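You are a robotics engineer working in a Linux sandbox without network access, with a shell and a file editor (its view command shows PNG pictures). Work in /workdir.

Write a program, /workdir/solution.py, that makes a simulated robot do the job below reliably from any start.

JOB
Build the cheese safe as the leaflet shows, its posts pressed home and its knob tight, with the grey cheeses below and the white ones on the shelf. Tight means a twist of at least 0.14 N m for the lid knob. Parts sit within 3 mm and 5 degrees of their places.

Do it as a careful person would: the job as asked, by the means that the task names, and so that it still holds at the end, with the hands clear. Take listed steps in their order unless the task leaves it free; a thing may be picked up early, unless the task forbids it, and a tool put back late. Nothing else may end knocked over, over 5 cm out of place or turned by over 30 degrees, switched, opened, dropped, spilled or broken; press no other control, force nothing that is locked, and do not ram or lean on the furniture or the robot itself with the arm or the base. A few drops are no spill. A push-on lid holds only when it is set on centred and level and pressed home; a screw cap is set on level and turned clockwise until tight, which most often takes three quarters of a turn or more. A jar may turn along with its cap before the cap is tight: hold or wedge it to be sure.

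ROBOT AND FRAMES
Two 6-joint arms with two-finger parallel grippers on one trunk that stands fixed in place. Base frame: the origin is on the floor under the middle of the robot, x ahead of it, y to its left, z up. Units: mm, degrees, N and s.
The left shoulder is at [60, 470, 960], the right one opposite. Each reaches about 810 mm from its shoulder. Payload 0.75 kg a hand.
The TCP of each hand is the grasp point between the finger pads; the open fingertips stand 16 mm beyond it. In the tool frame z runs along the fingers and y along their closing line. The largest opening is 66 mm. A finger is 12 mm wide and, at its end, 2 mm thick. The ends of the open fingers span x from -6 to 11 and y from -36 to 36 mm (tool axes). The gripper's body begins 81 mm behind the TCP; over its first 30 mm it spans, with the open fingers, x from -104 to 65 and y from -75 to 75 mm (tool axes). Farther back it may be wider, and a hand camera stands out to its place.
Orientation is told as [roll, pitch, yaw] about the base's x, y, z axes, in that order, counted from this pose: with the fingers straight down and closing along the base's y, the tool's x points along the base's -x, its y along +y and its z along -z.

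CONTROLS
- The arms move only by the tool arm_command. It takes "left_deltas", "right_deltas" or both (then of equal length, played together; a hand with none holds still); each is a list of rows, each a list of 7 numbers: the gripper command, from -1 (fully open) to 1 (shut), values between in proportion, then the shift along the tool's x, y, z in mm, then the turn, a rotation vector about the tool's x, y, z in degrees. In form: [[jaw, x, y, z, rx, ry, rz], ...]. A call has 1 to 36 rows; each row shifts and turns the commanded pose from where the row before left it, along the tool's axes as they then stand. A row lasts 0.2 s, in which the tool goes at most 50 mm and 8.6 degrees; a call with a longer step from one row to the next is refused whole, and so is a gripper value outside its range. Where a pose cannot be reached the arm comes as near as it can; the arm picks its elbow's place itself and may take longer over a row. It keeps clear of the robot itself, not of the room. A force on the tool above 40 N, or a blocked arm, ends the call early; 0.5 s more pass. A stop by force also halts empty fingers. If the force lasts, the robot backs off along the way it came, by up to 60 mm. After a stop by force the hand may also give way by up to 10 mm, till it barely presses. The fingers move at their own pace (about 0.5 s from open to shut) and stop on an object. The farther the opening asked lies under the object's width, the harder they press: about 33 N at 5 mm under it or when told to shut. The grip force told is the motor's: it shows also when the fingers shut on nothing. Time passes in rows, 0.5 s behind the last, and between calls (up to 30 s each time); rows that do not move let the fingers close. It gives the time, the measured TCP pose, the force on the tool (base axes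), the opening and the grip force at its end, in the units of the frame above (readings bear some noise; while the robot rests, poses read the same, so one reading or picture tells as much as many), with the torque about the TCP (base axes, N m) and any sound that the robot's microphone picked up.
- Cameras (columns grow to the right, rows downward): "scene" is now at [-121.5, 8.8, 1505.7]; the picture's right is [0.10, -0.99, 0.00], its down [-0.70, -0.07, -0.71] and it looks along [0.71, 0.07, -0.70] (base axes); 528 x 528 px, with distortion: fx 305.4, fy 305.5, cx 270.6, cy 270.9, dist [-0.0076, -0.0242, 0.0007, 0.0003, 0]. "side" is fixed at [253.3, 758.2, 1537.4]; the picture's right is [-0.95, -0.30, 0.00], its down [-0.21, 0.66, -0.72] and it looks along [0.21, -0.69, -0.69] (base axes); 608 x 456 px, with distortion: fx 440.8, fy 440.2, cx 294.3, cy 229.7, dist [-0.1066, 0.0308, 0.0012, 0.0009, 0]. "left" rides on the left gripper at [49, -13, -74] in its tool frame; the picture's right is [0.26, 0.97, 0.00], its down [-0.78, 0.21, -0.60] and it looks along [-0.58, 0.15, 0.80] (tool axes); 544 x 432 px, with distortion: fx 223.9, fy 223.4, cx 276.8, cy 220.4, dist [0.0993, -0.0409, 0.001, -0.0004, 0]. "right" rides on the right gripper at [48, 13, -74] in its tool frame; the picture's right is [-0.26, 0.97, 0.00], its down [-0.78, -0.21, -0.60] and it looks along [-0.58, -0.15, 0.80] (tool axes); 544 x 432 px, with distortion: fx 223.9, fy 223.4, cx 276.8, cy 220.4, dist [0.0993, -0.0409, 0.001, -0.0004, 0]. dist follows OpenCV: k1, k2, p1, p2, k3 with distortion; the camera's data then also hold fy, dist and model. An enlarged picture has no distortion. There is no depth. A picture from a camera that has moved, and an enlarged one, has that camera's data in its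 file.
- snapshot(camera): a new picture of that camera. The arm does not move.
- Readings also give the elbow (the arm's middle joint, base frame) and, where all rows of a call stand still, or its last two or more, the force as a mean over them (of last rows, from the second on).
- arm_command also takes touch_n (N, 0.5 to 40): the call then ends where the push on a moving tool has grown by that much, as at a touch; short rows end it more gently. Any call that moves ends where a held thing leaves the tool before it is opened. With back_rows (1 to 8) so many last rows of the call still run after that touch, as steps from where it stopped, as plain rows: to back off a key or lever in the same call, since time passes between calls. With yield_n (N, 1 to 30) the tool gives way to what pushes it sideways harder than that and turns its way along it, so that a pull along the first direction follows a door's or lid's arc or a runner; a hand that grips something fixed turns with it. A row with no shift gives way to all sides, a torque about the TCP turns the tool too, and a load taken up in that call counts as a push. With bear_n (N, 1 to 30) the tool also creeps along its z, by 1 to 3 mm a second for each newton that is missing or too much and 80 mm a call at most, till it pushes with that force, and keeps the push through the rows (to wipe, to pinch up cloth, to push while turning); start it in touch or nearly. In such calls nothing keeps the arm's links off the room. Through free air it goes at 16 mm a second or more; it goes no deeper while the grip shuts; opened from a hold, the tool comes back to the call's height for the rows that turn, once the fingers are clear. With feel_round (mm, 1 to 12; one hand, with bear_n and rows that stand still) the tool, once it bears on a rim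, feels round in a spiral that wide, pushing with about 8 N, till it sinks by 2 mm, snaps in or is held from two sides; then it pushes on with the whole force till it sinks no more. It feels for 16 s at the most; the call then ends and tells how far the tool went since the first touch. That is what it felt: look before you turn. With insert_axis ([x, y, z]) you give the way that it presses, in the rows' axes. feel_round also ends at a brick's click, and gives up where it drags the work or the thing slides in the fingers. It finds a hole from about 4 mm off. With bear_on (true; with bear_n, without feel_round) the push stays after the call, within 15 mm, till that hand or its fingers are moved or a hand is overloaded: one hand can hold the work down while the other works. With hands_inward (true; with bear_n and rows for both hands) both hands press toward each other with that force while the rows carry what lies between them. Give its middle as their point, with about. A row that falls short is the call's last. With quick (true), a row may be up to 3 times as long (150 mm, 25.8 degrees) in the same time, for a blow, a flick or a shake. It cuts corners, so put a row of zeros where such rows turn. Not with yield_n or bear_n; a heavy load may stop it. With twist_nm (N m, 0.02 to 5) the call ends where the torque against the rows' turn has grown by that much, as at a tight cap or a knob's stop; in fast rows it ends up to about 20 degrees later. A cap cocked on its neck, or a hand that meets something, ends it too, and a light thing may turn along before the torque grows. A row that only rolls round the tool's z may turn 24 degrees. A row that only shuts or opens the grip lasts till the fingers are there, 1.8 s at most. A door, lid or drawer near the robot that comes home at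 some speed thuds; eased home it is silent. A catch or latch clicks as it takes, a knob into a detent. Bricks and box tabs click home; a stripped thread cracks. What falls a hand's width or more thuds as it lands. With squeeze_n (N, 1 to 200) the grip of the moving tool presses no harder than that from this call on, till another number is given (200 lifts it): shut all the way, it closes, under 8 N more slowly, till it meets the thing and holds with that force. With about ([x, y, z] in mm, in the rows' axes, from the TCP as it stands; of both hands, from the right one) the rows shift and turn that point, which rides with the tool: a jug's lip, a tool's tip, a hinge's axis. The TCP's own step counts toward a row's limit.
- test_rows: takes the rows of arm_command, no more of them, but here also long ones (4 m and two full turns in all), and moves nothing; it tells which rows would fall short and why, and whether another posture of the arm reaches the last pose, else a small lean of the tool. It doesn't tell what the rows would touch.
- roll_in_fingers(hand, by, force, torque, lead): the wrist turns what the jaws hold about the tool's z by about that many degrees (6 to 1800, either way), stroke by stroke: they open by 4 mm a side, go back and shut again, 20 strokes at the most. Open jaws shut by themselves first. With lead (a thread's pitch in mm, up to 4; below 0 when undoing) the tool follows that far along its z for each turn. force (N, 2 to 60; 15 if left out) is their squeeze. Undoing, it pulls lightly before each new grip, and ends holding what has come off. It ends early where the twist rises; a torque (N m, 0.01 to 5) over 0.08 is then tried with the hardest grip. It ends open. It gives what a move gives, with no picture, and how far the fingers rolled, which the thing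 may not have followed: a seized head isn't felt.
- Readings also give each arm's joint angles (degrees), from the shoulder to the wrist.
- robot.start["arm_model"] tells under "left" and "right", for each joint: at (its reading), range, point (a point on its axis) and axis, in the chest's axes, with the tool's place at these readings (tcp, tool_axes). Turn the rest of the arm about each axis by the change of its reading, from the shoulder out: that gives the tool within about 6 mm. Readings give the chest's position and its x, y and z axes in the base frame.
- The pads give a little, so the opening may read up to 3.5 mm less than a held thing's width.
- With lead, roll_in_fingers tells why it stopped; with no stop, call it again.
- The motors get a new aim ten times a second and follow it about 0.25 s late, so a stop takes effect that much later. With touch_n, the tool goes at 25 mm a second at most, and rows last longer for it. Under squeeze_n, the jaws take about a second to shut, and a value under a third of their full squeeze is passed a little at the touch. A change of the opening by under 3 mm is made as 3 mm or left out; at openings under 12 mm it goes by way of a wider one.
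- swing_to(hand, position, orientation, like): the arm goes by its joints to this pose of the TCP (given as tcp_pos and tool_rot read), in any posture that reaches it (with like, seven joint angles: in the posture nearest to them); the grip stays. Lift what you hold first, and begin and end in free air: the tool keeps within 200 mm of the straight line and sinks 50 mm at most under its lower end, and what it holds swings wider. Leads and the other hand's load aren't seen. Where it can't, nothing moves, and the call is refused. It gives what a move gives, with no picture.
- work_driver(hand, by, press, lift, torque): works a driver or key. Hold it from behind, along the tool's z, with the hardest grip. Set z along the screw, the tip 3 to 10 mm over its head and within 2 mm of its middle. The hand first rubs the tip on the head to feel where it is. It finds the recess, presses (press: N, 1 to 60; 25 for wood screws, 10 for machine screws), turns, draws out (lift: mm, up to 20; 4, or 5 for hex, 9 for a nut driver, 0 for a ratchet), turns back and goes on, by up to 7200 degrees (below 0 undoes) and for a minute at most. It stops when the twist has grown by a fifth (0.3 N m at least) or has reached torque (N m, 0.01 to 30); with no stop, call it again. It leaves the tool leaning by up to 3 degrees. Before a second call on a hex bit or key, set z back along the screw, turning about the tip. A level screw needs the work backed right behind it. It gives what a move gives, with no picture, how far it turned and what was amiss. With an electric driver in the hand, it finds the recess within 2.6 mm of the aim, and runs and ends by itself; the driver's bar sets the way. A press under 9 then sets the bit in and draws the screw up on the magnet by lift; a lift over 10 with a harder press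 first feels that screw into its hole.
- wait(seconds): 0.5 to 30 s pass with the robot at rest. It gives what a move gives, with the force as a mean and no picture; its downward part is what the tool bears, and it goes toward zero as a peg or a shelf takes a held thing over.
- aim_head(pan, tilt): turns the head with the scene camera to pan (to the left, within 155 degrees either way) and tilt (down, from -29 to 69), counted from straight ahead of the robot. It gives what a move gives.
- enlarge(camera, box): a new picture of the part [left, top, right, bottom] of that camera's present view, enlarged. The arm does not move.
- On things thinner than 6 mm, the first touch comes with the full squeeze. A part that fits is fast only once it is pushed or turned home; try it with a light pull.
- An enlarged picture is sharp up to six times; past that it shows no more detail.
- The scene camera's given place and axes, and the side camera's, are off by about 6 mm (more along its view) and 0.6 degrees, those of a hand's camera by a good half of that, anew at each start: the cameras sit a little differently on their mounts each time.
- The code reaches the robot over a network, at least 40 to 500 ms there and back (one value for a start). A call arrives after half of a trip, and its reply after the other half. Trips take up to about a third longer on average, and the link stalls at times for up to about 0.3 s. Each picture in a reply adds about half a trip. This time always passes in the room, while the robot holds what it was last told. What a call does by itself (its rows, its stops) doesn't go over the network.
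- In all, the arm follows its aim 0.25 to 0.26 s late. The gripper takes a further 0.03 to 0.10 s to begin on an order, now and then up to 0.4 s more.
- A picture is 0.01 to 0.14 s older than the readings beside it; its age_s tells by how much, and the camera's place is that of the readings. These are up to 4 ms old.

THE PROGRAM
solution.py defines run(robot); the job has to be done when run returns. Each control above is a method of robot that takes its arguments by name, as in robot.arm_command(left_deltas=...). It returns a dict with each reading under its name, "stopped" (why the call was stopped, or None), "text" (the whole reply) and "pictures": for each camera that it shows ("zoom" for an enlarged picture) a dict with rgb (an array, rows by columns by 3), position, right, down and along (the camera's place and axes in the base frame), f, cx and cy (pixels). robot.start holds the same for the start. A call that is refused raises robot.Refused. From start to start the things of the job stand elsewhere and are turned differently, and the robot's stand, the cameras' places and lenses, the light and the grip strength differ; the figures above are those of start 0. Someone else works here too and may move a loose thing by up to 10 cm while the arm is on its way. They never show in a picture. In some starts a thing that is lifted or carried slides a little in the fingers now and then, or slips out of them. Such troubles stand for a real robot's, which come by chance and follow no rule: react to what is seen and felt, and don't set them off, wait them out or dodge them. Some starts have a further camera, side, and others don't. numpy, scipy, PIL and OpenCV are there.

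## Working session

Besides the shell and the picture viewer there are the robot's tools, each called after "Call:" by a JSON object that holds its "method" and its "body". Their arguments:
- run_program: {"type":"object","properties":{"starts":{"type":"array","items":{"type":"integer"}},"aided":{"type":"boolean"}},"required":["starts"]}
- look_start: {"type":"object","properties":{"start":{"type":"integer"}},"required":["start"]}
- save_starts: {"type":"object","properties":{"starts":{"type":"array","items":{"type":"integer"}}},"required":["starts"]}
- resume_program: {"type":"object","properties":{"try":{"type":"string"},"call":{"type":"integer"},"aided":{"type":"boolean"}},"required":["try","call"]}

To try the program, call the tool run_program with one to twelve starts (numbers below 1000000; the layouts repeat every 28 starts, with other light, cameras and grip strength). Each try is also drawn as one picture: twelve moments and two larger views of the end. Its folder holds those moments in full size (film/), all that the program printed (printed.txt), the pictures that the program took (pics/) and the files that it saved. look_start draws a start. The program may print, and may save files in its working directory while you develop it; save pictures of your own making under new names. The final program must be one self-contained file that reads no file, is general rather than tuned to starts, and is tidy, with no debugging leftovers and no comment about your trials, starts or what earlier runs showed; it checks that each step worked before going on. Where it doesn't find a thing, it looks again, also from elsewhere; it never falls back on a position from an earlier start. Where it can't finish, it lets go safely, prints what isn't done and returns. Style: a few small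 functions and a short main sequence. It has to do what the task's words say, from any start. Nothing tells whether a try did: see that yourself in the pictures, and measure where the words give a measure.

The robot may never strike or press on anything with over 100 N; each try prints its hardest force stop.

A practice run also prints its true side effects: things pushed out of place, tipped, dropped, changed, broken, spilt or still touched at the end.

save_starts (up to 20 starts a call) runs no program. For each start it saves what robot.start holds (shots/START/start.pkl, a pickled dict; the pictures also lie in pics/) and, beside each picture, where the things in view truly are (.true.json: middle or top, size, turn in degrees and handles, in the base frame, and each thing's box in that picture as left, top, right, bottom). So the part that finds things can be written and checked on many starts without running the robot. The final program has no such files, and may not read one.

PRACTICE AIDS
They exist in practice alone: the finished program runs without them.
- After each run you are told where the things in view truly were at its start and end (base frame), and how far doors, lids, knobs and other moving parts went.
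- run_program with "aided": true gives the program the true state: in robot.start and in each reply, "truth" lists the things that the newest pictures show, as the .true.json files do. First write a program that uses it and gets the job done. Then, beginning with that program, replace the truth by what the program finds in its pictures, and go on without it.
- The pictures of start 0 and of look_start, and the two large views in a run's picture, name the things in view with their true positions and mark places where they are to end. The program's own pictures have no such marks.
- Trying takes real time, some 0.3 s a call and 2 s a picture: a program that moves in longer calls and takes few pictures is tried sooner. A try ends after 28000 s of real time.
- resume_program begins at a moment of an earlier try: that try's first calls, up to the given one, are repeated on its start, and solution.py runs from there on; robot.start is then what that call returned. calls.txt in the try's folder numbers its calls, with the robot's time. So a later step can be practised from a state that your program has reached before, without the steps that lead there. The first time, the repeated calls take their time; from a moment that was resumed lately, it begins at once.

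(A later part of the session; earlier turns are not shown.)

```bash
cd /workdir; cat src/00_head.py src/10_geometry.py src/20_shapes.py
```

```text
"""Builds the cheese safe: posts, grey cheeses, end panels, shelf, white cheeses, long panels, lid, knob.

Every part is a known shape. The shapes are fitted to the edges in the cameras' pictures, which gives the
parts' poses and the hands' true poses. Grips and ways are chosen by reach and clearance, and the joints'
sag and friction are learnt as the arms move. Units: mm, degrees, N.
"""
from contextlib import suppress
from itertools import product

import cv2
import numpy as np
from scipy.spatial import ConvexHull
from scipy.spatial.transform import Rotation


class Trouble(Exception):
    """A step did not work."""

# ---------------------------------------------------------------- geometry

def unit(v):
    return v / np.maximum(np.linalg.norm(v, axis=-1, keepdims=True), 1e-9)


def pose(at=(0, 0, 0), turn=(0, 0, 0)):
    """A 4 x 4 pose from a place and a rotation matrix or a rotation vector in degrees."""
    T = np.eye(4)
    T[:3, :3] = turn if np.ndim(turn) == 2 else cv2.Rodrigues(np.radians(turn))[0]
    T[:3, 3] = at
    return T


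def spin(yaw, at=(0, 0, 0)):
    return pose(at, (0, 0, yaw))


def inverse(T):
    return pose(-T[:3, :3].T @ T[:3, 3], T[:3, :3].T)


def step_of(T):
    """The shift and the rotation vector (degrees) of a pose."""
    return np.r_[T[:3, 3], Rotation.from_matrix(T[:3, :3]).as_rotvec(degrees=True)]


def carry(T, points):
    return np.asarray(points, float) @ T[:3, :3].T + T[:3, 3]


def yaw_of(T):
    return np.degrees(np.arctan2(T[1, 0], T[0, 0]))


def lean_of(T):
    return np.degrees(np.arccos(np.clip(T[2, 2], -1, 1)))


def wrap(angle, period=360):
    return (angle + period / 2) % period - period / 2


def box(xs, ys, zs):
    return np.array(list(product(xs, ys, zs)), float)


def ring(radius, z, x=0, y=0, count=48):
    a = np.linspace(0, 2 * np.pi, count, endpoint=False)
    return np.c_[x + radius * np.cos(a), y + radius * np.sin(a), np.full(count, float(z))]


def lathe(*profile):
    return np.vstack([ring(radius, z) for radius, z in profile])


def rounded(xs, ys, zs, radius):
    ball = unit(box(*[(-1, -.4, 0, .4, 1)] * 3))
    ball = ball[np.abs(box(*[(-1, -.4, 0, .4, 1)] * 3)).max(1) == 1]
    core = box(*[(lo + radius, hi - radius) for lo, hi in (xs, ys, zs)])
    return (core[:, None] + radius * ball).reshape(-1, 3)


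def taper(one, two):
    """The corners of a block between two rectangles, each given by its ranges in x and y and its z."""
    return np.stack([box(xs, ys, [z]) for xs, ys, z in (one, two)], 1).reshape(8, 3)


def skin(corners, gap=11):
    """Points spread over the faces of a block with eight corners."""
    corners = corners.reshape(2, 2, 2, 3)
    counts = [int(np.linalg.norm(np.diff(corners, axis=k), axis=-1).max() / gap) + 2 for k in range(3)]
    share = box(*[np.linspace(0, 1, count) for count in counts])
    share = share[(share % 1 == 0).any(1)]
    return np.einsum('ni,nj,nk,ijkd->nd', *np.stack([1 - share.T, share.T], 2), corners)


def strew(a, b, gap):
    """Points along the segments a-b, with the segments' directions."""
    count = np.ceil(np.linalg.norm(b - a, axis=1) / gap).astype(int)
    which = np.repeat(np.arange(len(a)), count)
    share = (np.arange(len(which)) - np.repeat(np.cumsum(count) - count, count) + .5) / count[which]
    return a[which] + share[:, None] * (b - a)[which], unit(b - a)[which], which


class Block:
    """A convex piece of a thing."""

    def __init__(self, points):
        self.hull = ConvexHull(points)
        self.points = points[self.hull.vertices]
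        self.planes = np.unique(self.hull.equations.round(4), axis=0)
        if len(self.planes) > 40:
            normals = unit(box(*[(-1, 0, 1)] * 3))
            normals = np.vstack([normals[normals.any(1)], ring(1, 0, count=24)])
            self.planes = np.c_[normals, -(self.points @ normals.T).max(0)]
        self.middle = (self.points.min(0) + self.points.max(0)) / 2
        self.radius = np.linalg.norm(self.points - self.middle, axis=1).max()

    def gap(self, points):
        return (points @ self.planes[:, :3].T + self.planes[:, 3]).max(-1)

    def hides(self, eye, points, slack=.15):
        """Which points the block hides from the eye."""
        rays = points - eye
        near = np.linalg.norm(np.cross(unit(rays), self.middle - eye), axis=1) < self.radius
        rate = rays[near] @ self.planes[:, :3].T
        cut = -(self.planes[:, :3] @ eye + self.planes[:, 3] + slack) / np.where(rate == 0, 1e-9, rate)
        enter = np.where(rate < 0, cut, 0).max(1, initial=0)
        near[near] = enter < np.where(rate >= 0, cut, 1).min(1, initial=1)
        return near

    def creases(self):
        """Points on the sharp edges, their directions and the normals of the two faces."""
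        hull = self.hull
        face, corner = np.nonzero(hull.neighbors > np.arange(len(hull.neighbors))[:, None])
        one, two = hull.equations[face, :3], hull.equations[hull.neighbors[face, corner], :3]
        sharp = (one * two).sum(1) < .85
        ends = [hull.points[hull.simplices[face, (corner + k) % 3]][sharp] for k in (1, 2)]
        points, ways, which = strew(*ends, .7)
        return points, ways, one[sharp][which], two[sharp][which]


class Shape:
    """Sharp blocks show their edges, soft ones their outline, plain ones only hide things.

    The solids (ranges in x, y and z, and a radius for the upright edges) are the room that it takes.
    """

    def __init__(self, sharp=(), soft=(), plain=(), drawn=(), solids=()):
        sharp, self.soft, plain = ([Block(b) for b in kind] for kind in (sharp, soft, plain))
        self.shown, self.blocks, self.solids = sharp + self.soft, sharp + self.soft + plain, solids
        self.points = np.vstack([block.points for block in self.blocks])
        self.bounds = box(*zip(self.points.min(0), self.points.max(0)))
        self.middle = self.bounds.mean(0)
        lines = [strew(loop, np.roll(loop, -1, 0), .7)[:2] for loop in drawn]
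        for block in sharp:
            points, ways, one, two = block.creases()
            shut = [self.gap(points + .3 * side) < 0 for side in (one - two, two - one, one + two)]
            real = (shut[0] == shut[1]) & ~shut[2]
            lines.append((points[real], ways[real]))
        self.edges = [np.vstack([line[k] for line in lines] + [np.zeros((0, 3))]) for k in (0, 1)]

    def skins(self):
        """Points spread over each solid."""
        for *ranges, radius in self.solids:
            points = skin(box(*ranges), 14)
            yield np.c_[unit(points[:, :2]) * radius, points[:, 2]] if radius else points

    def gap(self, points):
        return np.min([block.gap(points) for block in self.blocks], axis=0)

    def lines(self, eye):
        """The points and directions of the lines that an eye there sees."""
        seen = ~np.any([b.hides(eye, self.edges[0]) for b in self.blocks], axis=0)
        found = [[part[seen] for part in self.edges]]
        for block in self.soft:
            rays, ahead = block.points - eye, unit(block.middle - eye)
            if (rays @ ahead).min() > 1:
                flat = (rays / (rays @ ahead)[:, None]) @ np.linalg.svd(ahead[None])[2][1:].T
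                loop = block.points[ConvexHull(flat).vertices]
                points, ways, _ = strew(loop, np.roll(loop, -1, 0), .7)
                others = [b for b in self.blocks if b is not block]
                seen = ~np.any([b.hides(eye, points, -.3) for b in others] + [np.zeros(len(points))], axis=0)
                found.append((points[seen], ways[seen]))
        return [np.vstack([line[k] for line in found]) for k in (0, 1)]


class Body:
    """A thing or a frame whose pose counts from its parent's."""

    def __init__(self, name, shape=None, local=np.eye(4), parent=None):
        self.name, self.shape, self.local, self.parent = name, shape, local, parent

    @property
    def pose(self):
        return self.local if self.parent is None else self.parent.pose @ self.local

    @property
    def at(self):
        return self.pose[:3, 3]

    @property
    def centre(self):
        return carry(self.pose, self.shape.middle)

    def line(self):
        """The body and all that it rides on."""
        return [self] + (self.parent.line() if self.parent else [])

    def put(self, T, parent):
        self.local, self.parent = inverse(parent.pose) @ T, parent

    def rates(self):
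        """Its shift and turn, in its own axes, for a step in each of its six unknowns."""
        return np.eye(6)

    def nudge(self, step):
        self.local = self.local @ pose(step[:3], step[3:])

# ---------------------------------------------------------------- the kit and the gripper

POST_HIGH, TENON, HIGH, POST_X, POST_Y, DISC_Y = 130, 16, 128, 65, 95, 45
BASE_HIGH, FOOT, LEDGE_HIGH, SHELF_THICK, LID_UNDER, LID_TOP, STUD = 42, 14, 68.6, 4.6, 8, 16.6, 10
CORNERS = box((POST_X, -POST_X), (POST_Y, -POST_Y), [0])
STAND, ROW = ((-16, 16), (-110, 110), (0, TENON)), (-90, -30, 30, 90)
STUD_BLOCK = lathe((3.5, LID_TOP), (3.5, 26))


def base_shape():
    holes = [corner + 7.3 * np.array([[1, 1, 0], [-1, 1, 0], [-1, -1, 0], [1, -1, 0]]) for corner in CORNERS]
    return Shape(soft=[rounded((-85, 85), (-115, 115), (-25, 0), 3)],
                 drawn=holes + [ring(28, 0, y=y) for y in (-DISC_Y, DISC_Y)],
                 solids=[((-85, 85), (-115, 115), (-BASE_HIGH, 0), 0)])


def post_blocks():
    horn = np.vstack([box((3.5, 12), (3.5, 12), (0, POST_HIGH - 6)), box((6, 12), (6, 12), [POST_HIGH])])
    return [carry(spin(yaw), horn) for yaw in (0, 90, 180, 270)] + [box((-6, 6), (-6, 6), (0, POST_HIGH - .2))]


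def post_shape():
    tenon = (-7, 7), (-7, 7), (-TENON, 0)
    return Shape(sharp=post_blocks() + [box(*tenon)], solids=[((-12, 12), (-12, 12), (0, POST_HIGH), 0), (*tenon, 0)])


def row_shape():
    return Shape(sharp=[block + (0, y, TENON) for block, y in product(post_blocks(), ROW)] + [box(*STAND)],
                 solids=[(*STAND[:2], (0, TENON + POST_HIGH), 0)])


def panel_shape(half, *ledges):
    inner = half - 17
    stile = np.vstack([box((-3, 3), (inner, half - 3), (0, HIGH)), box((-3, 3), (inner, half), (3, HIGH - 3))])
    rails = [box((-3, 3), (-inner, inner), zs) for zs in ((0, 17), (HIGH - 17, HIGH))]
    return Shape(sharp=[stile, stile * (1, -1, 1)] + rails + [box(*ledge) for ledge in ledges],
                 plain=[box((-.3, .3), (-inner, inner), (17, HIGH - 17))],
                 solids=[(*ranges, 0) for ranges in (((-3, 3), (-half, half), (0, HIGH)), *ledges)])


def shelf_shape():
    slats = [box((-90.5, 90.5), (y - 8.2, y + 8.2), (0, 4)) for y in range(-42, 43, 21)]
    battens = [box((x - 6, x + 6), (-50.5, 50.5), (4, 7)) for x in (-84, 0, 84)]
    return Shape(sharp=slats + battens, soft=[lathe((6, 7), (6, 23)), lathe((6, 22), (9, 26), (9, 38), (6, 42))],
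                 plain=[lathe((28, 4), (28, SHELF_THICK)) + (x, 0, 0) for x in (-DISC_Y, DISC_Y)],
                 drawn=[ring(28, SHELF_THICK, x=x) for x in (-DISC_Y, DISC_Y)],
                 solids=[((-90.5, 90.5), (-50.5, 50.5), (0, 6), 0), ((-9, 9), (-9, 9), (0, 42), 9)])


def lid_shape():
    return Shape(soft=[rounded((-85, 85), (-115, 115), (LID_UNDER, LID_TOP), 1.6), STUD_BLOCK],
                 solids=[((-85, 85), (-115, 115), (LID_UNDER, LID_TOP - 3), 0)])


def round_shape(*profiles, drawn=()):
    radius, high = np.vstack(profiles).max(0)
    return Shape(soft=[lathe(*profile) for profile in profiles], drawn=drawn,
                 solids=[((-radius, radius), (-radius, radius), (0, high), radius)])


def holder_shape(*ranges):
    return Shape(plain=[box(*ranges)], solids=[(*ranges, 0)])


CHEESE = round_shape([(20.3, 0), (23, 3), (24.5, 12), (24.5, 20), (23, 29), (20.3, 32)])
SHAPES = {
    'base': base_shape(), 'post': post_shape(), 'row of posts': row_shape(), 'shelf': shelf_shape(), 'lid': lid_shape(),
    'end panel': panel_shape(58, ((-12.5, -3), (-45, 45), (LEDGE_HIGH - 8, LEDGE_HIGH))), 'long panel': panel_shape(88),
    'grey cheese': CHEESE, 'white cheese': CHEESE,
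    'knob': round_shape([(10, 0), (10, 11)], [(12.3, 14.3), (17, 19.7), (17, 29.7), (12, 36)]),
    'stud': Shape(soft=[STUD_BLOCK]), 'rack': holder_shape((-11, 11), (-40, 40), (0, 21)), 'stand': holder_shape(*STAND),
    'table': holder_shape((300, 1200), (-1000, 1000), (-60, 0))}

WIDEST, TIP = 66, 15.7
FINGER = [taper(((-2, 8.1), (0, 1.5), TIP), ((-20.4, 18), (5.25, 23.9), -35)),
          taper(((-20.4, 18), (5.25, 23.9), -35), ((-28, 30), (6, 29), -56)), box((-26, 28), (6, 24), (-81, -56))]
PALM = [box((-28, 28), (-75, 75), (-104, -80)), box((-58, 28), (-21, 21), (-136, -104)),
        taper(((-104, -60), (-31, 31), -96), ((-100, -56), (-31, 31), -132))]
GRIPPER = Shape(plain=PALM + [lathe((36, -220), (36, -136))],
                solids=[((-104, 66), (-35, 35), (-220, -72), 0), ((-30, 30), (-75, 75), (-104, TIP), 0)])
LIMB = Shape(plain=[lathe((40, 0), (40, 300))], solids=[((-40, 40), (-40, 40), (0, 300), 40)])
FINGER_SKIN = np.vstack([skin(block, 10) for block in FINGER])
PALM_SKIN = np.vstack([skin(block, 14) for block in PALM + [box((44, 66), (-23, 23), (-95, -72))]])


def finger_shape(side):
    blocks = [block * (1, side, 1) for block in FINGER]
    return Shape(soft=blocks[:1], plain=blocks[1:])
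```

```bash
cd /workdir; cat src/30_vision.py src/40_arm.py
```

```text
# ---------------------------------------------------------------- fitting shapes to pictures

BINS = 12


def picture_pose(picture):
    left, _, right = np.linalg.svd(np.c_[picture['right'], picture['down'], picture['along']])
    return pose(picture['position'], left @ right)


class Camera(Body):
    def __init__(self, name, picture, local, parent):
        super().__init__(name, None, local, parent)
        self.f, self.axis = picture['f'], np.array([picture['cx'], picture['cy']])
        self.size = np.array(picture['rgb'].shape[1::-1])

    def project(self, points):
        """The points' pixels, and the points in the camera's frame."""
        p = carry(inverse(self.pose), points)
        return self.axis + self.f * p[:, :2] / np.maximum(p[:, 2:], 1e-3), p

    def shoot(self, robot, points, most):
        """A picture without distortion, enlarged up to most times on the points."""
        pixels = np.clip(self.project(points)[0], 0, self.size) if points is not None else np.outer((0, 1), self.size)
        half = self.size / 2 * np.clip((1.1 * np.ptp(pixels, axis=0) / self.size).max(), 1 / most, 1)
        middle = np.clip((pixels.min(0) + pixels.max(0)) / 2, half, self.size - half)
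        return robot.enlarge(camera=self.name, box=np.r_[middle - half, middle + half].tolist())['pictures']['zoom']


class View(Camera):
    """A picture without distortion, and the edges in it."""

    def __init__(self, picture, camera):
        super().__init__(camera.name, picture, np.eye(4), camera)
        self.rgb = picture['rgb']
        smooth = cv2.GaussianBlur(self.rgb.astype(np.float32), (0, 0), 1.1)
        self.gx, self.gy = (cv2.Sobel(smooth, -1, *d, scale=1 / 8) for d in ((1, 0), (0, 1)))
        self.faint = max(1.2, 2.5 * np.percentile(np.linalg.norm(self.gx, axis=2), 45))
        self.distances, self.maps = None, {}

    def may_show(self, body):
        pixels, p = self.project(carry(body.pose, body.shape.bounds))
        return p[:, 2].max() > 0 and (pixels.max(0) > 0).all() and (pixels.min(0) < self.size).all()

    def flow(self, points):
        """How each point's pixel moves with the point."""
        p = self.project(points)[1]
        lens = np.zeros((len(p), 2, 3))
        lens[:, 0, 0] = lens[:, 1, 1] = 1
        lens[:, :, 2] = -p[:, :2] / p[:, 2:]
        return self.f / p[:, 2, None, None] * lens @ self.pose[:3, :3].T

    def edge_distances(self):
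        """For each edge direction, how many quarter pixels each pixel lies from such an edge."""
        xx, xy, yy = ((a * b).sum(2) for a, b in ((self.gx, self.gx), (self.gx, self.gy), (self.gy, self.gy)))
        angle, power = np.arctan2(2 * xy, xx - yy) / 2, np.sqrt(xx + yy)
        gx, gy = (np.int16(40 * power * way(angle)) for way in (np.cos, np.sin))
        edge = cv2.Canny(gx, gy, 40 * self.faint, 70 * self.faint, L2gradient=True) > 0
        bare = (np.uint8(~edge | (np.abs(wrap(angle * BINS / np.pi - k, BINS)) >= 1)) for k in range(BINS))
        return [cv2.convertScaleAbs(cv2.distanceTransform(mask, cv2.DIST_L2, 3), alpha=4) for mask in bare]

    def nearness(self, reach, normals, at):
        """How much nearer than usual these pixels lie to edges with these normals."""
        if reach not in self.maps:
            self.distances = self.distances or self.edge_distances()
            curve, size = np.float32(100 * np.exp(-(np.arange(256) / 4 / reach) ** 2 / 2)), (8 * reach + 9,) * 2
            self.maps[reach] = np.pad([np.int8(np.rint(curve[d] - .8 * cv2.blur(curve[d], size))) for d in self.distances],
                                      ((0, 0), (1, 1), (1, 1)))
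        bins = np.round(np.arctan2(normals[:, 1:], normals[:, :1]) * BINS / np.pi).astype(int) % BINS
        return self.maps[reach][(bins, *self.cells(at))] / np.float32(100)

    def cells(self, at):
        """The rows and columns of these pixels in a map with a margin of one."""
        return tuple(np.clip(at[:, k] + 1.5, 0, self.size[k] + 1).astype(np.int32) for k in (1, 0))

    def tints(self, colour, taken):
        """How well each pixel that is not taken lies within these ranges of L, a and b, and its lightness."""
        lab = cv2.cvtColor(cv2.blur(self.rgb / np.float32(255), (3, 3)), cv2.COLOR_RGB2Lab)
        miss = sum(((lab[..., k] - np.clip(lab[..., k], *colour[k])) / width) ** 2 for k, width in enumerate((8, 2.5, 4)))
        return np.pad(cv2.blur(np.exp(-miss / 2), (3, 3)) * ~taken, 1), np.pad(lab[..., 0], 1)

    def crossings(self, pixels, normals, reach):
        """The offsets and strengths of the edges that lie along each pixel's normal."""
        along = np.c_[-normals[:, 1], normals[:, 0]]
        offsets = np.arange(-reach - 1, reach + 2)
        across = aside = 0
        for side in (-2, 0, 2):
            at = np.float32((pixels + side * along)[:, None] + offsets[:, None] * normals[:, None])
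            gx, gy = (cv2.remap(g, at, None, cv2.INTER_LINEAR) for g in (self.gx, self.gy))
            across = across + (gx * normals[:, 0, None, None] + gy * normals[:, 1, None, None]) / 3
            aside = aside + np.abs(gx * along[:, 0, None, None] + gy * along[:, 1, None, None]) / 3
        across, aside = np.linalg.norm(across, axis=2), np.linalg.norm(aside, axis=2)
        a, b, c = across[:, :-2], across[:, 1:-1], across[:, 2:]
        clear = (b - 2 * aside[:, 1:-1]) / self.faint
        strength = np.where((b > a) & (b >= c), np.clip(clear, 0, 5) / 5, 0)
        return offsets[1:-1] + np.clip((a - c) / np.minimum(2 * (a + c - 2 * b), -1e-6), -1, 1), strength


def hidden(eye, points, bodies):
    out = np.zeros(len(points), bool)
    for body in bodies:
        back = inverse(body.pose)
        own_eye, own = carry(back, eye), carry(back, points)
        for block in body.shape.blocks:
            out |= block.hides(own_eye, own)
    return out


class Marks:
    """The points on a body's lines that a view should show."""

    def __init__(self, view, body, bodies, gap=7, most=220):
        self.view, self.body = view, body
        own, ways = body.shape.lines(carry(inverse(body.pose), view.at))
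        pixels, p = view.project(carry(body.pose, own))
        keep = np.nonzero((p[:, 2] > 15) & ((pixels > 6) & (pixels < view.size - 7)).all(1))[0]
        keep = keep[np.sort(np.unique(pixels[keep] // gap @ [1, 1000], return_index=True)[1])]
        keep = keep[np.linspace(0, len(keep) - 1, min(len(keep), 3 * most)).astype(int)]
        keep = keep[~hidden(view.at, carry(body.pose, own[keep]), [b for b in bodies if b is not body and view.may_show(b)])]
        keep = keep[np.linspace(0, len(keep) - 1, min(len(keep), most)).astype(int)]
        self.own, self.ways = own[keep], ways[keep]

    def linear(self, free):
        """Pixels, edge normals, and the pixels' rates with the free bodies' shifts and turns."""
        points = carry(self.body.pose, self.own)
        flow = self.view.flow(points)
        way = unit(np.einsum('nij,nj->ni', flow, self.ways @ self.body.pose[:3, :3].T))
        rates = np.zeros((len(points), 2, 6 * len(free)))
        for k, body in enumerate(free):
            sign = (body in self.body.line()) - (body in self.view.line())
            if sign:
                axes = body.pose[:3, :3]
                turns = np.cross(axes.T, (points - body.at)[:, None]).transpose(0, 2, 1)
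                rates[:, :, 6 * k:6 * k + 6] = sign * np.concatenate([flow @ axes, flow @ np.radians(turns)], 2)
        return self.view.project(points)[0], np.c_[-way[:, 1], way[:, 0]], rates


class Belief:
    """The joint uncertainty of all poses: what a picture tells of some bodies corrects the others too."""

    def __init__(self):
        self.bodies, self.cover = [], np.zeros((0, 0))

    def rows(self, body):
        if body not in self.bodies:
            self.bodies.append(body)
            self.cover = np.pad(self.cover, (0, 6))
        return 6 * self.bodies.index(body) + np.arange(6)

    def doubt(self, body, spread, keep=1., frame=None):
        """Keeps that share of the body's error, and adds a new one, along and about the axes of the frame."""
        rows, T = self.rows(body), np.eye(4) if frame is None else inverse(body.pose) @ frame
        root = np.kron(np.eye(2), T[:3, :3])
        root[:3, 3:] = np.radians(np.cross(T[:3, 3], T[:3, :3].T).T)
        self.cover[rows] *= keep
        self.cover[:, rows] *= keep
        self.cover[np.ix_(rows, rows)] += (root * np.square(spread)) @ root.T

    def rates(self, bodies):
        out = np.zeros((6 * len(bodies), len(self.cover)))
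        for k, body in enumerate(bodies):
            out[6 * k:6 * k + 6, self.rows(body)] = body.rates()
        return out

    def learn(self, fit):
        fit.undo()
        gain = np.linalg.solve(fit.prior, self.rates(fit.free) @ self.cover).T
        for body, step in zip(self.bodies, (gain @ fit.shift).reshape(-1, 6)):
            body.nudge(step)
        self.cover = self.cover - gain @ (fit.prior - fit.cover) @ gain.T
        self.cover = (self.cover + self.cover.T) / 2


class Fit:
    """Moves bodies, as far as the belief allows, till the seen ones' lines lie on the views' edges."""

    def __init__(self, views, seen, bodies, belief):
        self.views, self.seen, self.bodies = views, seen, bodies
        self.mark()
        moving = {body for m in self.marks for body in set(m.body.line()) ^ set(m.view.line())}
        self.free = [body for body in belief.bodies if body in moving]
        self.start = [body.local for body in self.free]
        rates = belief.rates(self.free)
        self.prior = rates @ belief.cover @ rates.T + 1e-5 * np.eye(len(rates))
        self.cover, self.shift, self.met = self.prior, np.zeros(len(self.prior)), {}
        self.random = np.random.default_rng(0)

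    def mark(self):
        marks = [Marks(view, body, self.bodies) for view in self.views for body in self.seen if view.may_show(body)]
        self.marks = [m for m in marks if len(m.own) > 3]

    def move_to(self, shift):
        self.shift = shift
        for body, start, step in zip(self.free, self.start, shift.reshape(-1, 6)):
            body.local = start @ pose(step[:3], step[3:])

    def search(self, tries=2000):
        """Finds the rough poses: a cloud of guesses along the six least known ways is drawn together."""
        if not self.marks:
            return self
        linear = [[part[::1 + len(m.own) // 70] for part in m.linear(self.free)] for m in self.marks]
        root = np.linalg.cholesky(self.prior)
        flow = np.concatenate([rates for *_, rates in linear]) @ root
        power, ways = np.linalg.eigh(np.einsum('nij,nik->jk', flow, flow) / len(flow))
        power, ways = power[-6:], root @ ways[:, -6:]
        cloud = self.random.normal(size=(tries, 6)) * self.random.uniform(.5, 1.5, (tries, 1))
        cloud[0] = 0
        for k, reach in enumerate([r for r in (12, 8, 5) if r < np.sqrt(power.sum()) / 2] + [3, 3, 2, 2]):
            score = -(cloud ** 2).sum(1) / 6
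            for m, (pixels, normals, rates) in zip(self.marks, linear):
                at = np.float32(rates @ ways) @ np.float32(cloud.T) + np.float32(pixels[:, :, None])
                score += m.view.nearness(reach, normals, at).sum(0)
            best = cloud[np.argsort(-score)[:tries // 60]]
            jitter = self.random.uniform(.3, 1.5, (tries, 1)) / np.sqrt(power / (.6 * reach) ** 2 + 2 + k)
            cloud = best[self.random.integers(len(best), size=tries)] + jitter * self.random.normal(size=cloud.shape)
            cloud[:len(best)] = best
        self.move_to(ways @ best[0])
        self.mark()
        return self

    def polish(self, reaches=(5, 3, 2, 1.3)):
        """Settles the poses on the edges, and notes how well each body's lines are met."""
        weight = np.linalg.inv(self.prior)
        for reach in reaches if self.marks else ():
            found, span = [], int(2.5 * reach) + 2
            for m in self.marks:
                pixels, normals, rates = m.linear(self.free)
                found.append((np.einsum('ni,nij->nj', normals, rates), *m.view.crossings(pixels, normals, span)))
            rates, offsets, strength = (np.vstack(part) for part in zip(*found))
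            step = np.zeros(len(weight))
            for _ in range(6):
                miss = offsets - (rates @ step)[:, None]
                likely = strength * np.exp(-(miss / reach) ** 2 / 2)
                share = likely / (.08 + likely.sum(1, keepdims=True))
                firm = rates.T @ (rates * share.sum(1)[:, None]) / 4 + weight
                step += np.linalg.solve(firm, rates.T @ (share * miss).sum(1) / 4 - weight @ (self.shift + step))
            self.cover = np.linalg.inv(firm)
            self.move_to(self.shift + step)
            hits = np.split(likely.max(1) > .12, np.cumsum([len(m.own) for m in self.marks])[:-1])
            self.met = dict(zip(self.marks, hits))
        return self

    def count(self, body=None, view=None):
        """How many marks of a body or a view there are, and what share of them lies on an edge."""
        hits = [h for m, h in self.met.items() if body in (None, m.body) and view in (None, m.view)]
        total = sum(map(len, hits))
        return total, sum(h.sum() for h in hits) / max(total, 1)

    def shows(self, body, least):
        """Whether that share of the body's lines is met, and some of those along each of its axes."""
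        count, share = self.count(body)
        if count < 8 or share < least:
            return False
        hits, axes = np.hstack([(h, np.abs(m.ways).argmax(1)) for m, h in self.met.items() if m.body is body])
        return all(hits[axes == k].mean() > .15 for k in range(3) if (axes == k).sum() > max(20, count / 8))

    def undo(self):
        for body, start in zip(self.free, self.start):
            body.local = start

# ---------------------------------------------------------------- the arms

DOWN = np.diag([-1., 1, -1])
UPPER, CRANK, FOREARM, HAND = 305.9, 11.31, 300., 199.7
LIMITS = np.array([[-175, 175], [-104, 70], [2, 178], [-175, 175], [4, 126], [-175, 175]])
SAG = np.array([0, .15, .14, .55, .3, 0])               # degrees per N m of the arm's own weight
SOFT = np.array([.5, .17, .17, 1., .6, 1.])             # degrees per N m of a push
FRICTION = np.array([.22, .38, .42, .15, .1, .12])      # degrees that a joint trails its command
SLACK = np.array([2, 2, 2, .5, .5, .5])                 # the part of a hand's error that changes with posture


def about(axis, degrees):
    c, s = np.cos(np.radians(degrees)), np.sin(np.radians(degrees))
    return np.array([[c, 0, s], [0, 1, 0], [-s, 0, c]] if axis == 1 else [[c, -s, 0], [s, c, 0], [0, 0, 1]])


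def apart(one, two):
    """How far two poses lie apart, a degree counting as 3 mm."""
    return np.linalg.norm(step_of(inverse(one) @ two) * (1, 1, 1, 3, 3, 3))


def between(one, two, count):
    """So many poses on the straight way from one to two."""
    step = step_of(inverse(one) @ two)
    return [one @ pose(*np.split(step * k / count, 2)) for k in range(1, count + 1)]


def read_pose(reading, side):
    turn = Rotation.from_euler('xyz', reading[side + '_tool_rot'], degrees=True)
    return pose(reading[side + '_tcp_pos'], turn.as_matrix() @ DOWN)


class Chain:
    """An arm's joints: waist, shoulder, elbow, forearm roll, wrist pitch, wrist roll."""

    def __init__(self, shoulder):
        self.shoulder, self.sign = np.array(shoulder, float), -np.sign(shoulder[1])

    def links(self, q):
        """The tool's pose, a point on each joint's axis, and the axes."""
        waist = about(2, self.sign * q[0])
        fore = waist @ about(1, q[1] + q[2])
        elbow = self.shoulder + UPPER * (waist @ about(1, q[1] + CRANK))[:, 2]
        wrist = elbow + FOREARM * fore[:, 2]
        rolled = fore @ about(2, self.sign * q[3])
        tool = rolled @ about(1, q[4]) @ about(2, self.sign * q[5])
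        axes = [(0, 0, self.sign), waist[:, 1], waist[:, 1], self.sign * fore[:, 2], rolled[:, 1], self.sign * tool[:, 2]]
        points = [self.shoulder, self.shoulder, elbow, wrist, wrist, wrist]
        return pose(wrist + HAND * tool[:, 2], tool), np.array(points), np.array(axes)

    def tool(self, q):
        return self.links(q)[0]

    def rates(self, q):
        """The tool's shift and turn (base axes) for a degree of each joint."""
        tool, points, axes = self.links(q)
        return np.vstack([np.radians(np.cross(axes, tool[:3, 3] - points)).T, axes.T])

    def weight(self, q):
        """The torque (N m) of the arm's own weight about each joint."""
        tool, points, axes = self.links(q)
        masses = ((points[1] + points[2]) / 2, 8, 2), ((points[2] + points[3]) / 2, 9, 4), (carry(tool, (0, 0, -100)), 9, 6)
        return sum((np.cross(at - points, (0, 0, -newton / 1000)) * axes).sum(1) * (np.arange(6) < carriers)
                   for at, newton, carriers in masses)

    def spare(self, tool):
        """How much farther the wrist could reach."""
        return UPPER + FOREARM - np.linalg.norm(carry(tool, (0, 0, -HAND)) - self.shoulder)

    def joints(self, tool, like=None):
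        """The joint angles for a tool pose (or as near as the arm reaches), with the wrist posed like that."""
        x, y, z = carry(tool, (0, 0, -HAND)) - self.shoulder
        far = np.sqrt(x * x + y * y + z * z)
        bend = np.arccos(np.clip((far ** 2 - UPPER ** 2 - FOREARM ** 2) / (2 * UPPER * FOREARM), -1, 1))
        lift = np.degrees(np.arccos(z / far) - np.arcsin(FOREARM * np.sin(bend) / far))
        waist, bend = np.degrees([np.arctan2(y, x), bend])
        R = (about(2, waist) @ about(1, lift + bend)).T @ tool[:3, :3]
        roll, pitch, twist = np.degrees(np.arctan2([R[1, 2], np.hypot(*R[:2, 2]), R[2, 1]], [R[0, 2], R[2, 2], -R[2, 0]]))
        both = [np.array([self.sign * waist, lift - CRANK, bend + CRANK, wrap(self.sign * roll + k), pitch * s,
                          wrap(self.sign * twist + k)]) for k, s in ((0, 1), (180, -1))]
        return both[0] if like is None else min(both, key=lambda q: np.abs(q - like).sum())


class Arm(Body):
    """An arm whose joints read wrong by unknown offsets; its hand rides on it with some slack."""

    def __init__(self, robot, side, belief):
        super().__init__(side)
        self.robot, self.belief, self.chain = robot, belief, Chain((60, 470 if side == 'left' else -470, 960))
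        self.hand = Body('hand', GRIPPER, parent=self)
        self.fingers = [Body('finger', finger_shape(sign), parent=self.hand) for sign in (1, -1)]
        picture = robot.start['pictures'][side]
        self.camera = Camera(side, picture, inverse(read_pose(robot.start, side)) @ picture_pose(picture), self.hand)
        self.mount, self.jaw, self.heard = self.camera.local, WIDEST, ''
        self.other = self.load = self.command = self.q = None
        self.offsets, self.way, self.moved, self.trim = np.zeros(6), np.zeros(6), np.zeros(6), np.zeros((3, 6))
        self.read(robot.start)
        self.seen_from = self.local
        belief.doubt(self, (1.5, .6, .6, 3.5, 1.6, 1.3))
        belief.doubt(self.hand, SLACK)
        belief.doubt(self.camera, (3, 3, 4, .4, .4, .4))

    @property
    def joints(self):
        return self.chain.joints(self.hand.pose, self.q)

    @property
    def parts(self):
        _, points, axes = self.chain.links(self.q + self.offsets)
        ways = unit(np.diff(points[1:4], axis=0))
        limbs = [pose(at, np.c_[np.cross(axes[1], way), axes[1], way]) for at, way in zip(points[1:], ways)]
        return [self.hand, *self.fingers] + [Body('limb', LIMB, T) for T in limbs]

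    @property
    def pinch(self):
        return self.hand.pose @ pose((3, 0, 6))

    def rates(self):
        return np.vstack([self.local[:3, :3].T @ part for part in np.split(self.chain.rates(self.q + self.offsets), 2)])

    def nudge(self, step):
        self.offsets = self.offsets + step
        self.local = self.chain.tool(self.q + self.offsets)

    def stand_at(self, tool):
        self.q = self.chain.joints(tool, self.q)
        self.nudge(0)

    def read(self, reply):
        self.q = np.delete(reply[self.name + '_joint angles'], 2)
        self.stand_at(read_pose(reply, self.name))
        self.opening, self.twist = reply[self.name + '_opening'], reply[self.name + '_torque'][2]
        self.heard += reply.get('heard') or ''
        for finger, sign in zip(self.fingers, (1, -1)):
            finger.local = pose((0, sign * self.opening / 2, 0))

    def view(self, points=None, most=2.5):
        """A picture from the hand's camera. What was known of the slack fades with the way since the last one."""
        picture = self.camera.shoot(self.robot, points, most)
        self.stand_at(picture_pose(picture) @ inverse(self.mount))
        keep = np.exp(-(apart(self.seen_from, self.local) / 170) ** 2 / 2 - .01)
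        self.hand.local, self.seen_from = pose(*np.split(keep * step_of(self.hand.local), 2)), self.local
        self.belief.doubt(self.hand, SLACK * np.sqrt(1 - keep ** 2), keep)
        return View(picture, self.camera)

    def lag(self, q, way):
        """How far the command has to lead joints that move that way."""
        weight = self.chain.weight(q)
        friction = FRICTION + .3 * SAG * np.abs(weight) * (0, 1, 0, 0, 0, 0)
        return way * friction - SAG * weight + self.trim[np.sign(way).astype(int), np.arange(6)]

    def sync(self, command=None):
        """Tells the commanded pose outright, as rows only change it; by default, the one that leaves the arm at rest."""
        self.command = self.chain.tool(self.q + self.lag(self.q, 0 * self.way)) if command is None else command
        angles = Rotation.from_matrix(self.command[:3, :3] @ DOWN).as_euler('xyz', degrees=True)
        with suppress(self.robot.Refused):
            self.read(self.robot.swing_to(hand=self.name, position=self.command[:3, 3].tolist(),
                                          orientation=angles.tolist(), like=np.insert(self.q, 2, 0).tolist()))

    def commands(self, path, push=(0, 0, 0)):
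        """The commanded poses that lead the true hand along the path while it pushes with that force."""
        at, self.moved, out = self.q, np.zeros(6), []
        for T in path:
            q = self.chain.joints(T @ inverse(self.hand.local), at + self.offsets) - self.offsets
            torque = np.degrees(self.chain.rates(q + self.offsets)[:3].T @ push) / 1000
            moves = np.abs(q - at) > .03
            way = np.where(moves, np.sign(q - at), self.way)
            if not out and (way != self.way).any():
                out.append(self.chain.tool(at + self.lag(at, way) + SOFT * torque))
            self.moved = np.where(way == self.way, self.moved, 0) + np.abs(q - at) * moves
            at, self.way = np.where(moves, q, at), way
            out.append(self.chain.tool(at + self.lag(at, way) + SOFT * torque))
        return out

    def row(self, goal):
        step, self.command = step_of(inverse(self.command) @ goal), goal
        return [1 - 2 * self.jaw / WIDEST, *step.tolist()]

    def follow(self, path, push=(0, 0, 0), free=True):
        """Moves along the path. After a move through free air, the joints' lag is learnt."""
        drive({self: self.commands(path, push)})
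        if free:
            miss = self.chain.joints(self.command, self.q) - self.q - self.lag(self.q, self.way)
            self.trim[self.way.astype(int), np.arange(6)] += .4 * np.clip(miss, -.4, .4) * (self.moved > .1)

    def glide(self, goal, gap=12, **how):
        self.follow(between(self.hand.pose, goal, int(apart(self.hand.pose, goal) / gap) + 1), **how)

    def settle(self, goal, point=(0, 0, 0), within=.7, upright=.8):
        """Goes to the goal, and corrects till that point of the tool is there; a miss in height counts less."""
        for _ in range(4):
            self.glide(goal)
            if np.linalg.norm((carry(self.hand.pose, point) - carry(goal, point)) * (1, 1, upright)) < within:
                break

    def grip(self, opening, **how):
        self.jaw = opening
        drive({self: [self.command] * 2}, **how)


def drive(commands, **how):
    """Sends the arms through their commanded poses, together."""
    rows = {arm: [] for arm in commands}
    for goals in zip(*commands.values()):
        count = int(max(apart(arm.command, goal) for arm, goal in zip(commands, goals)) / 25) + 1
        for arm, goal in zip(commands, goals):
            rows[arm] += [arm.row(T) for T in between(arm.command, goal, count)]
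    for k in range(0, len(rows[arm]), 36):
        reply = arm.robot.arm_command(**{a.name + '_deltas': r[k:k + 36] for a, r in rows.items()}, **how)
        for each in (arm, arm.other):
            each.read(reply)
        if reply['stopped'] or 'out of reach' in reply['text']:
            for each in (arm, arm.other):
                each.sync()
            raise Trouble(reply['stopped'] or 'the arm fell short')
```

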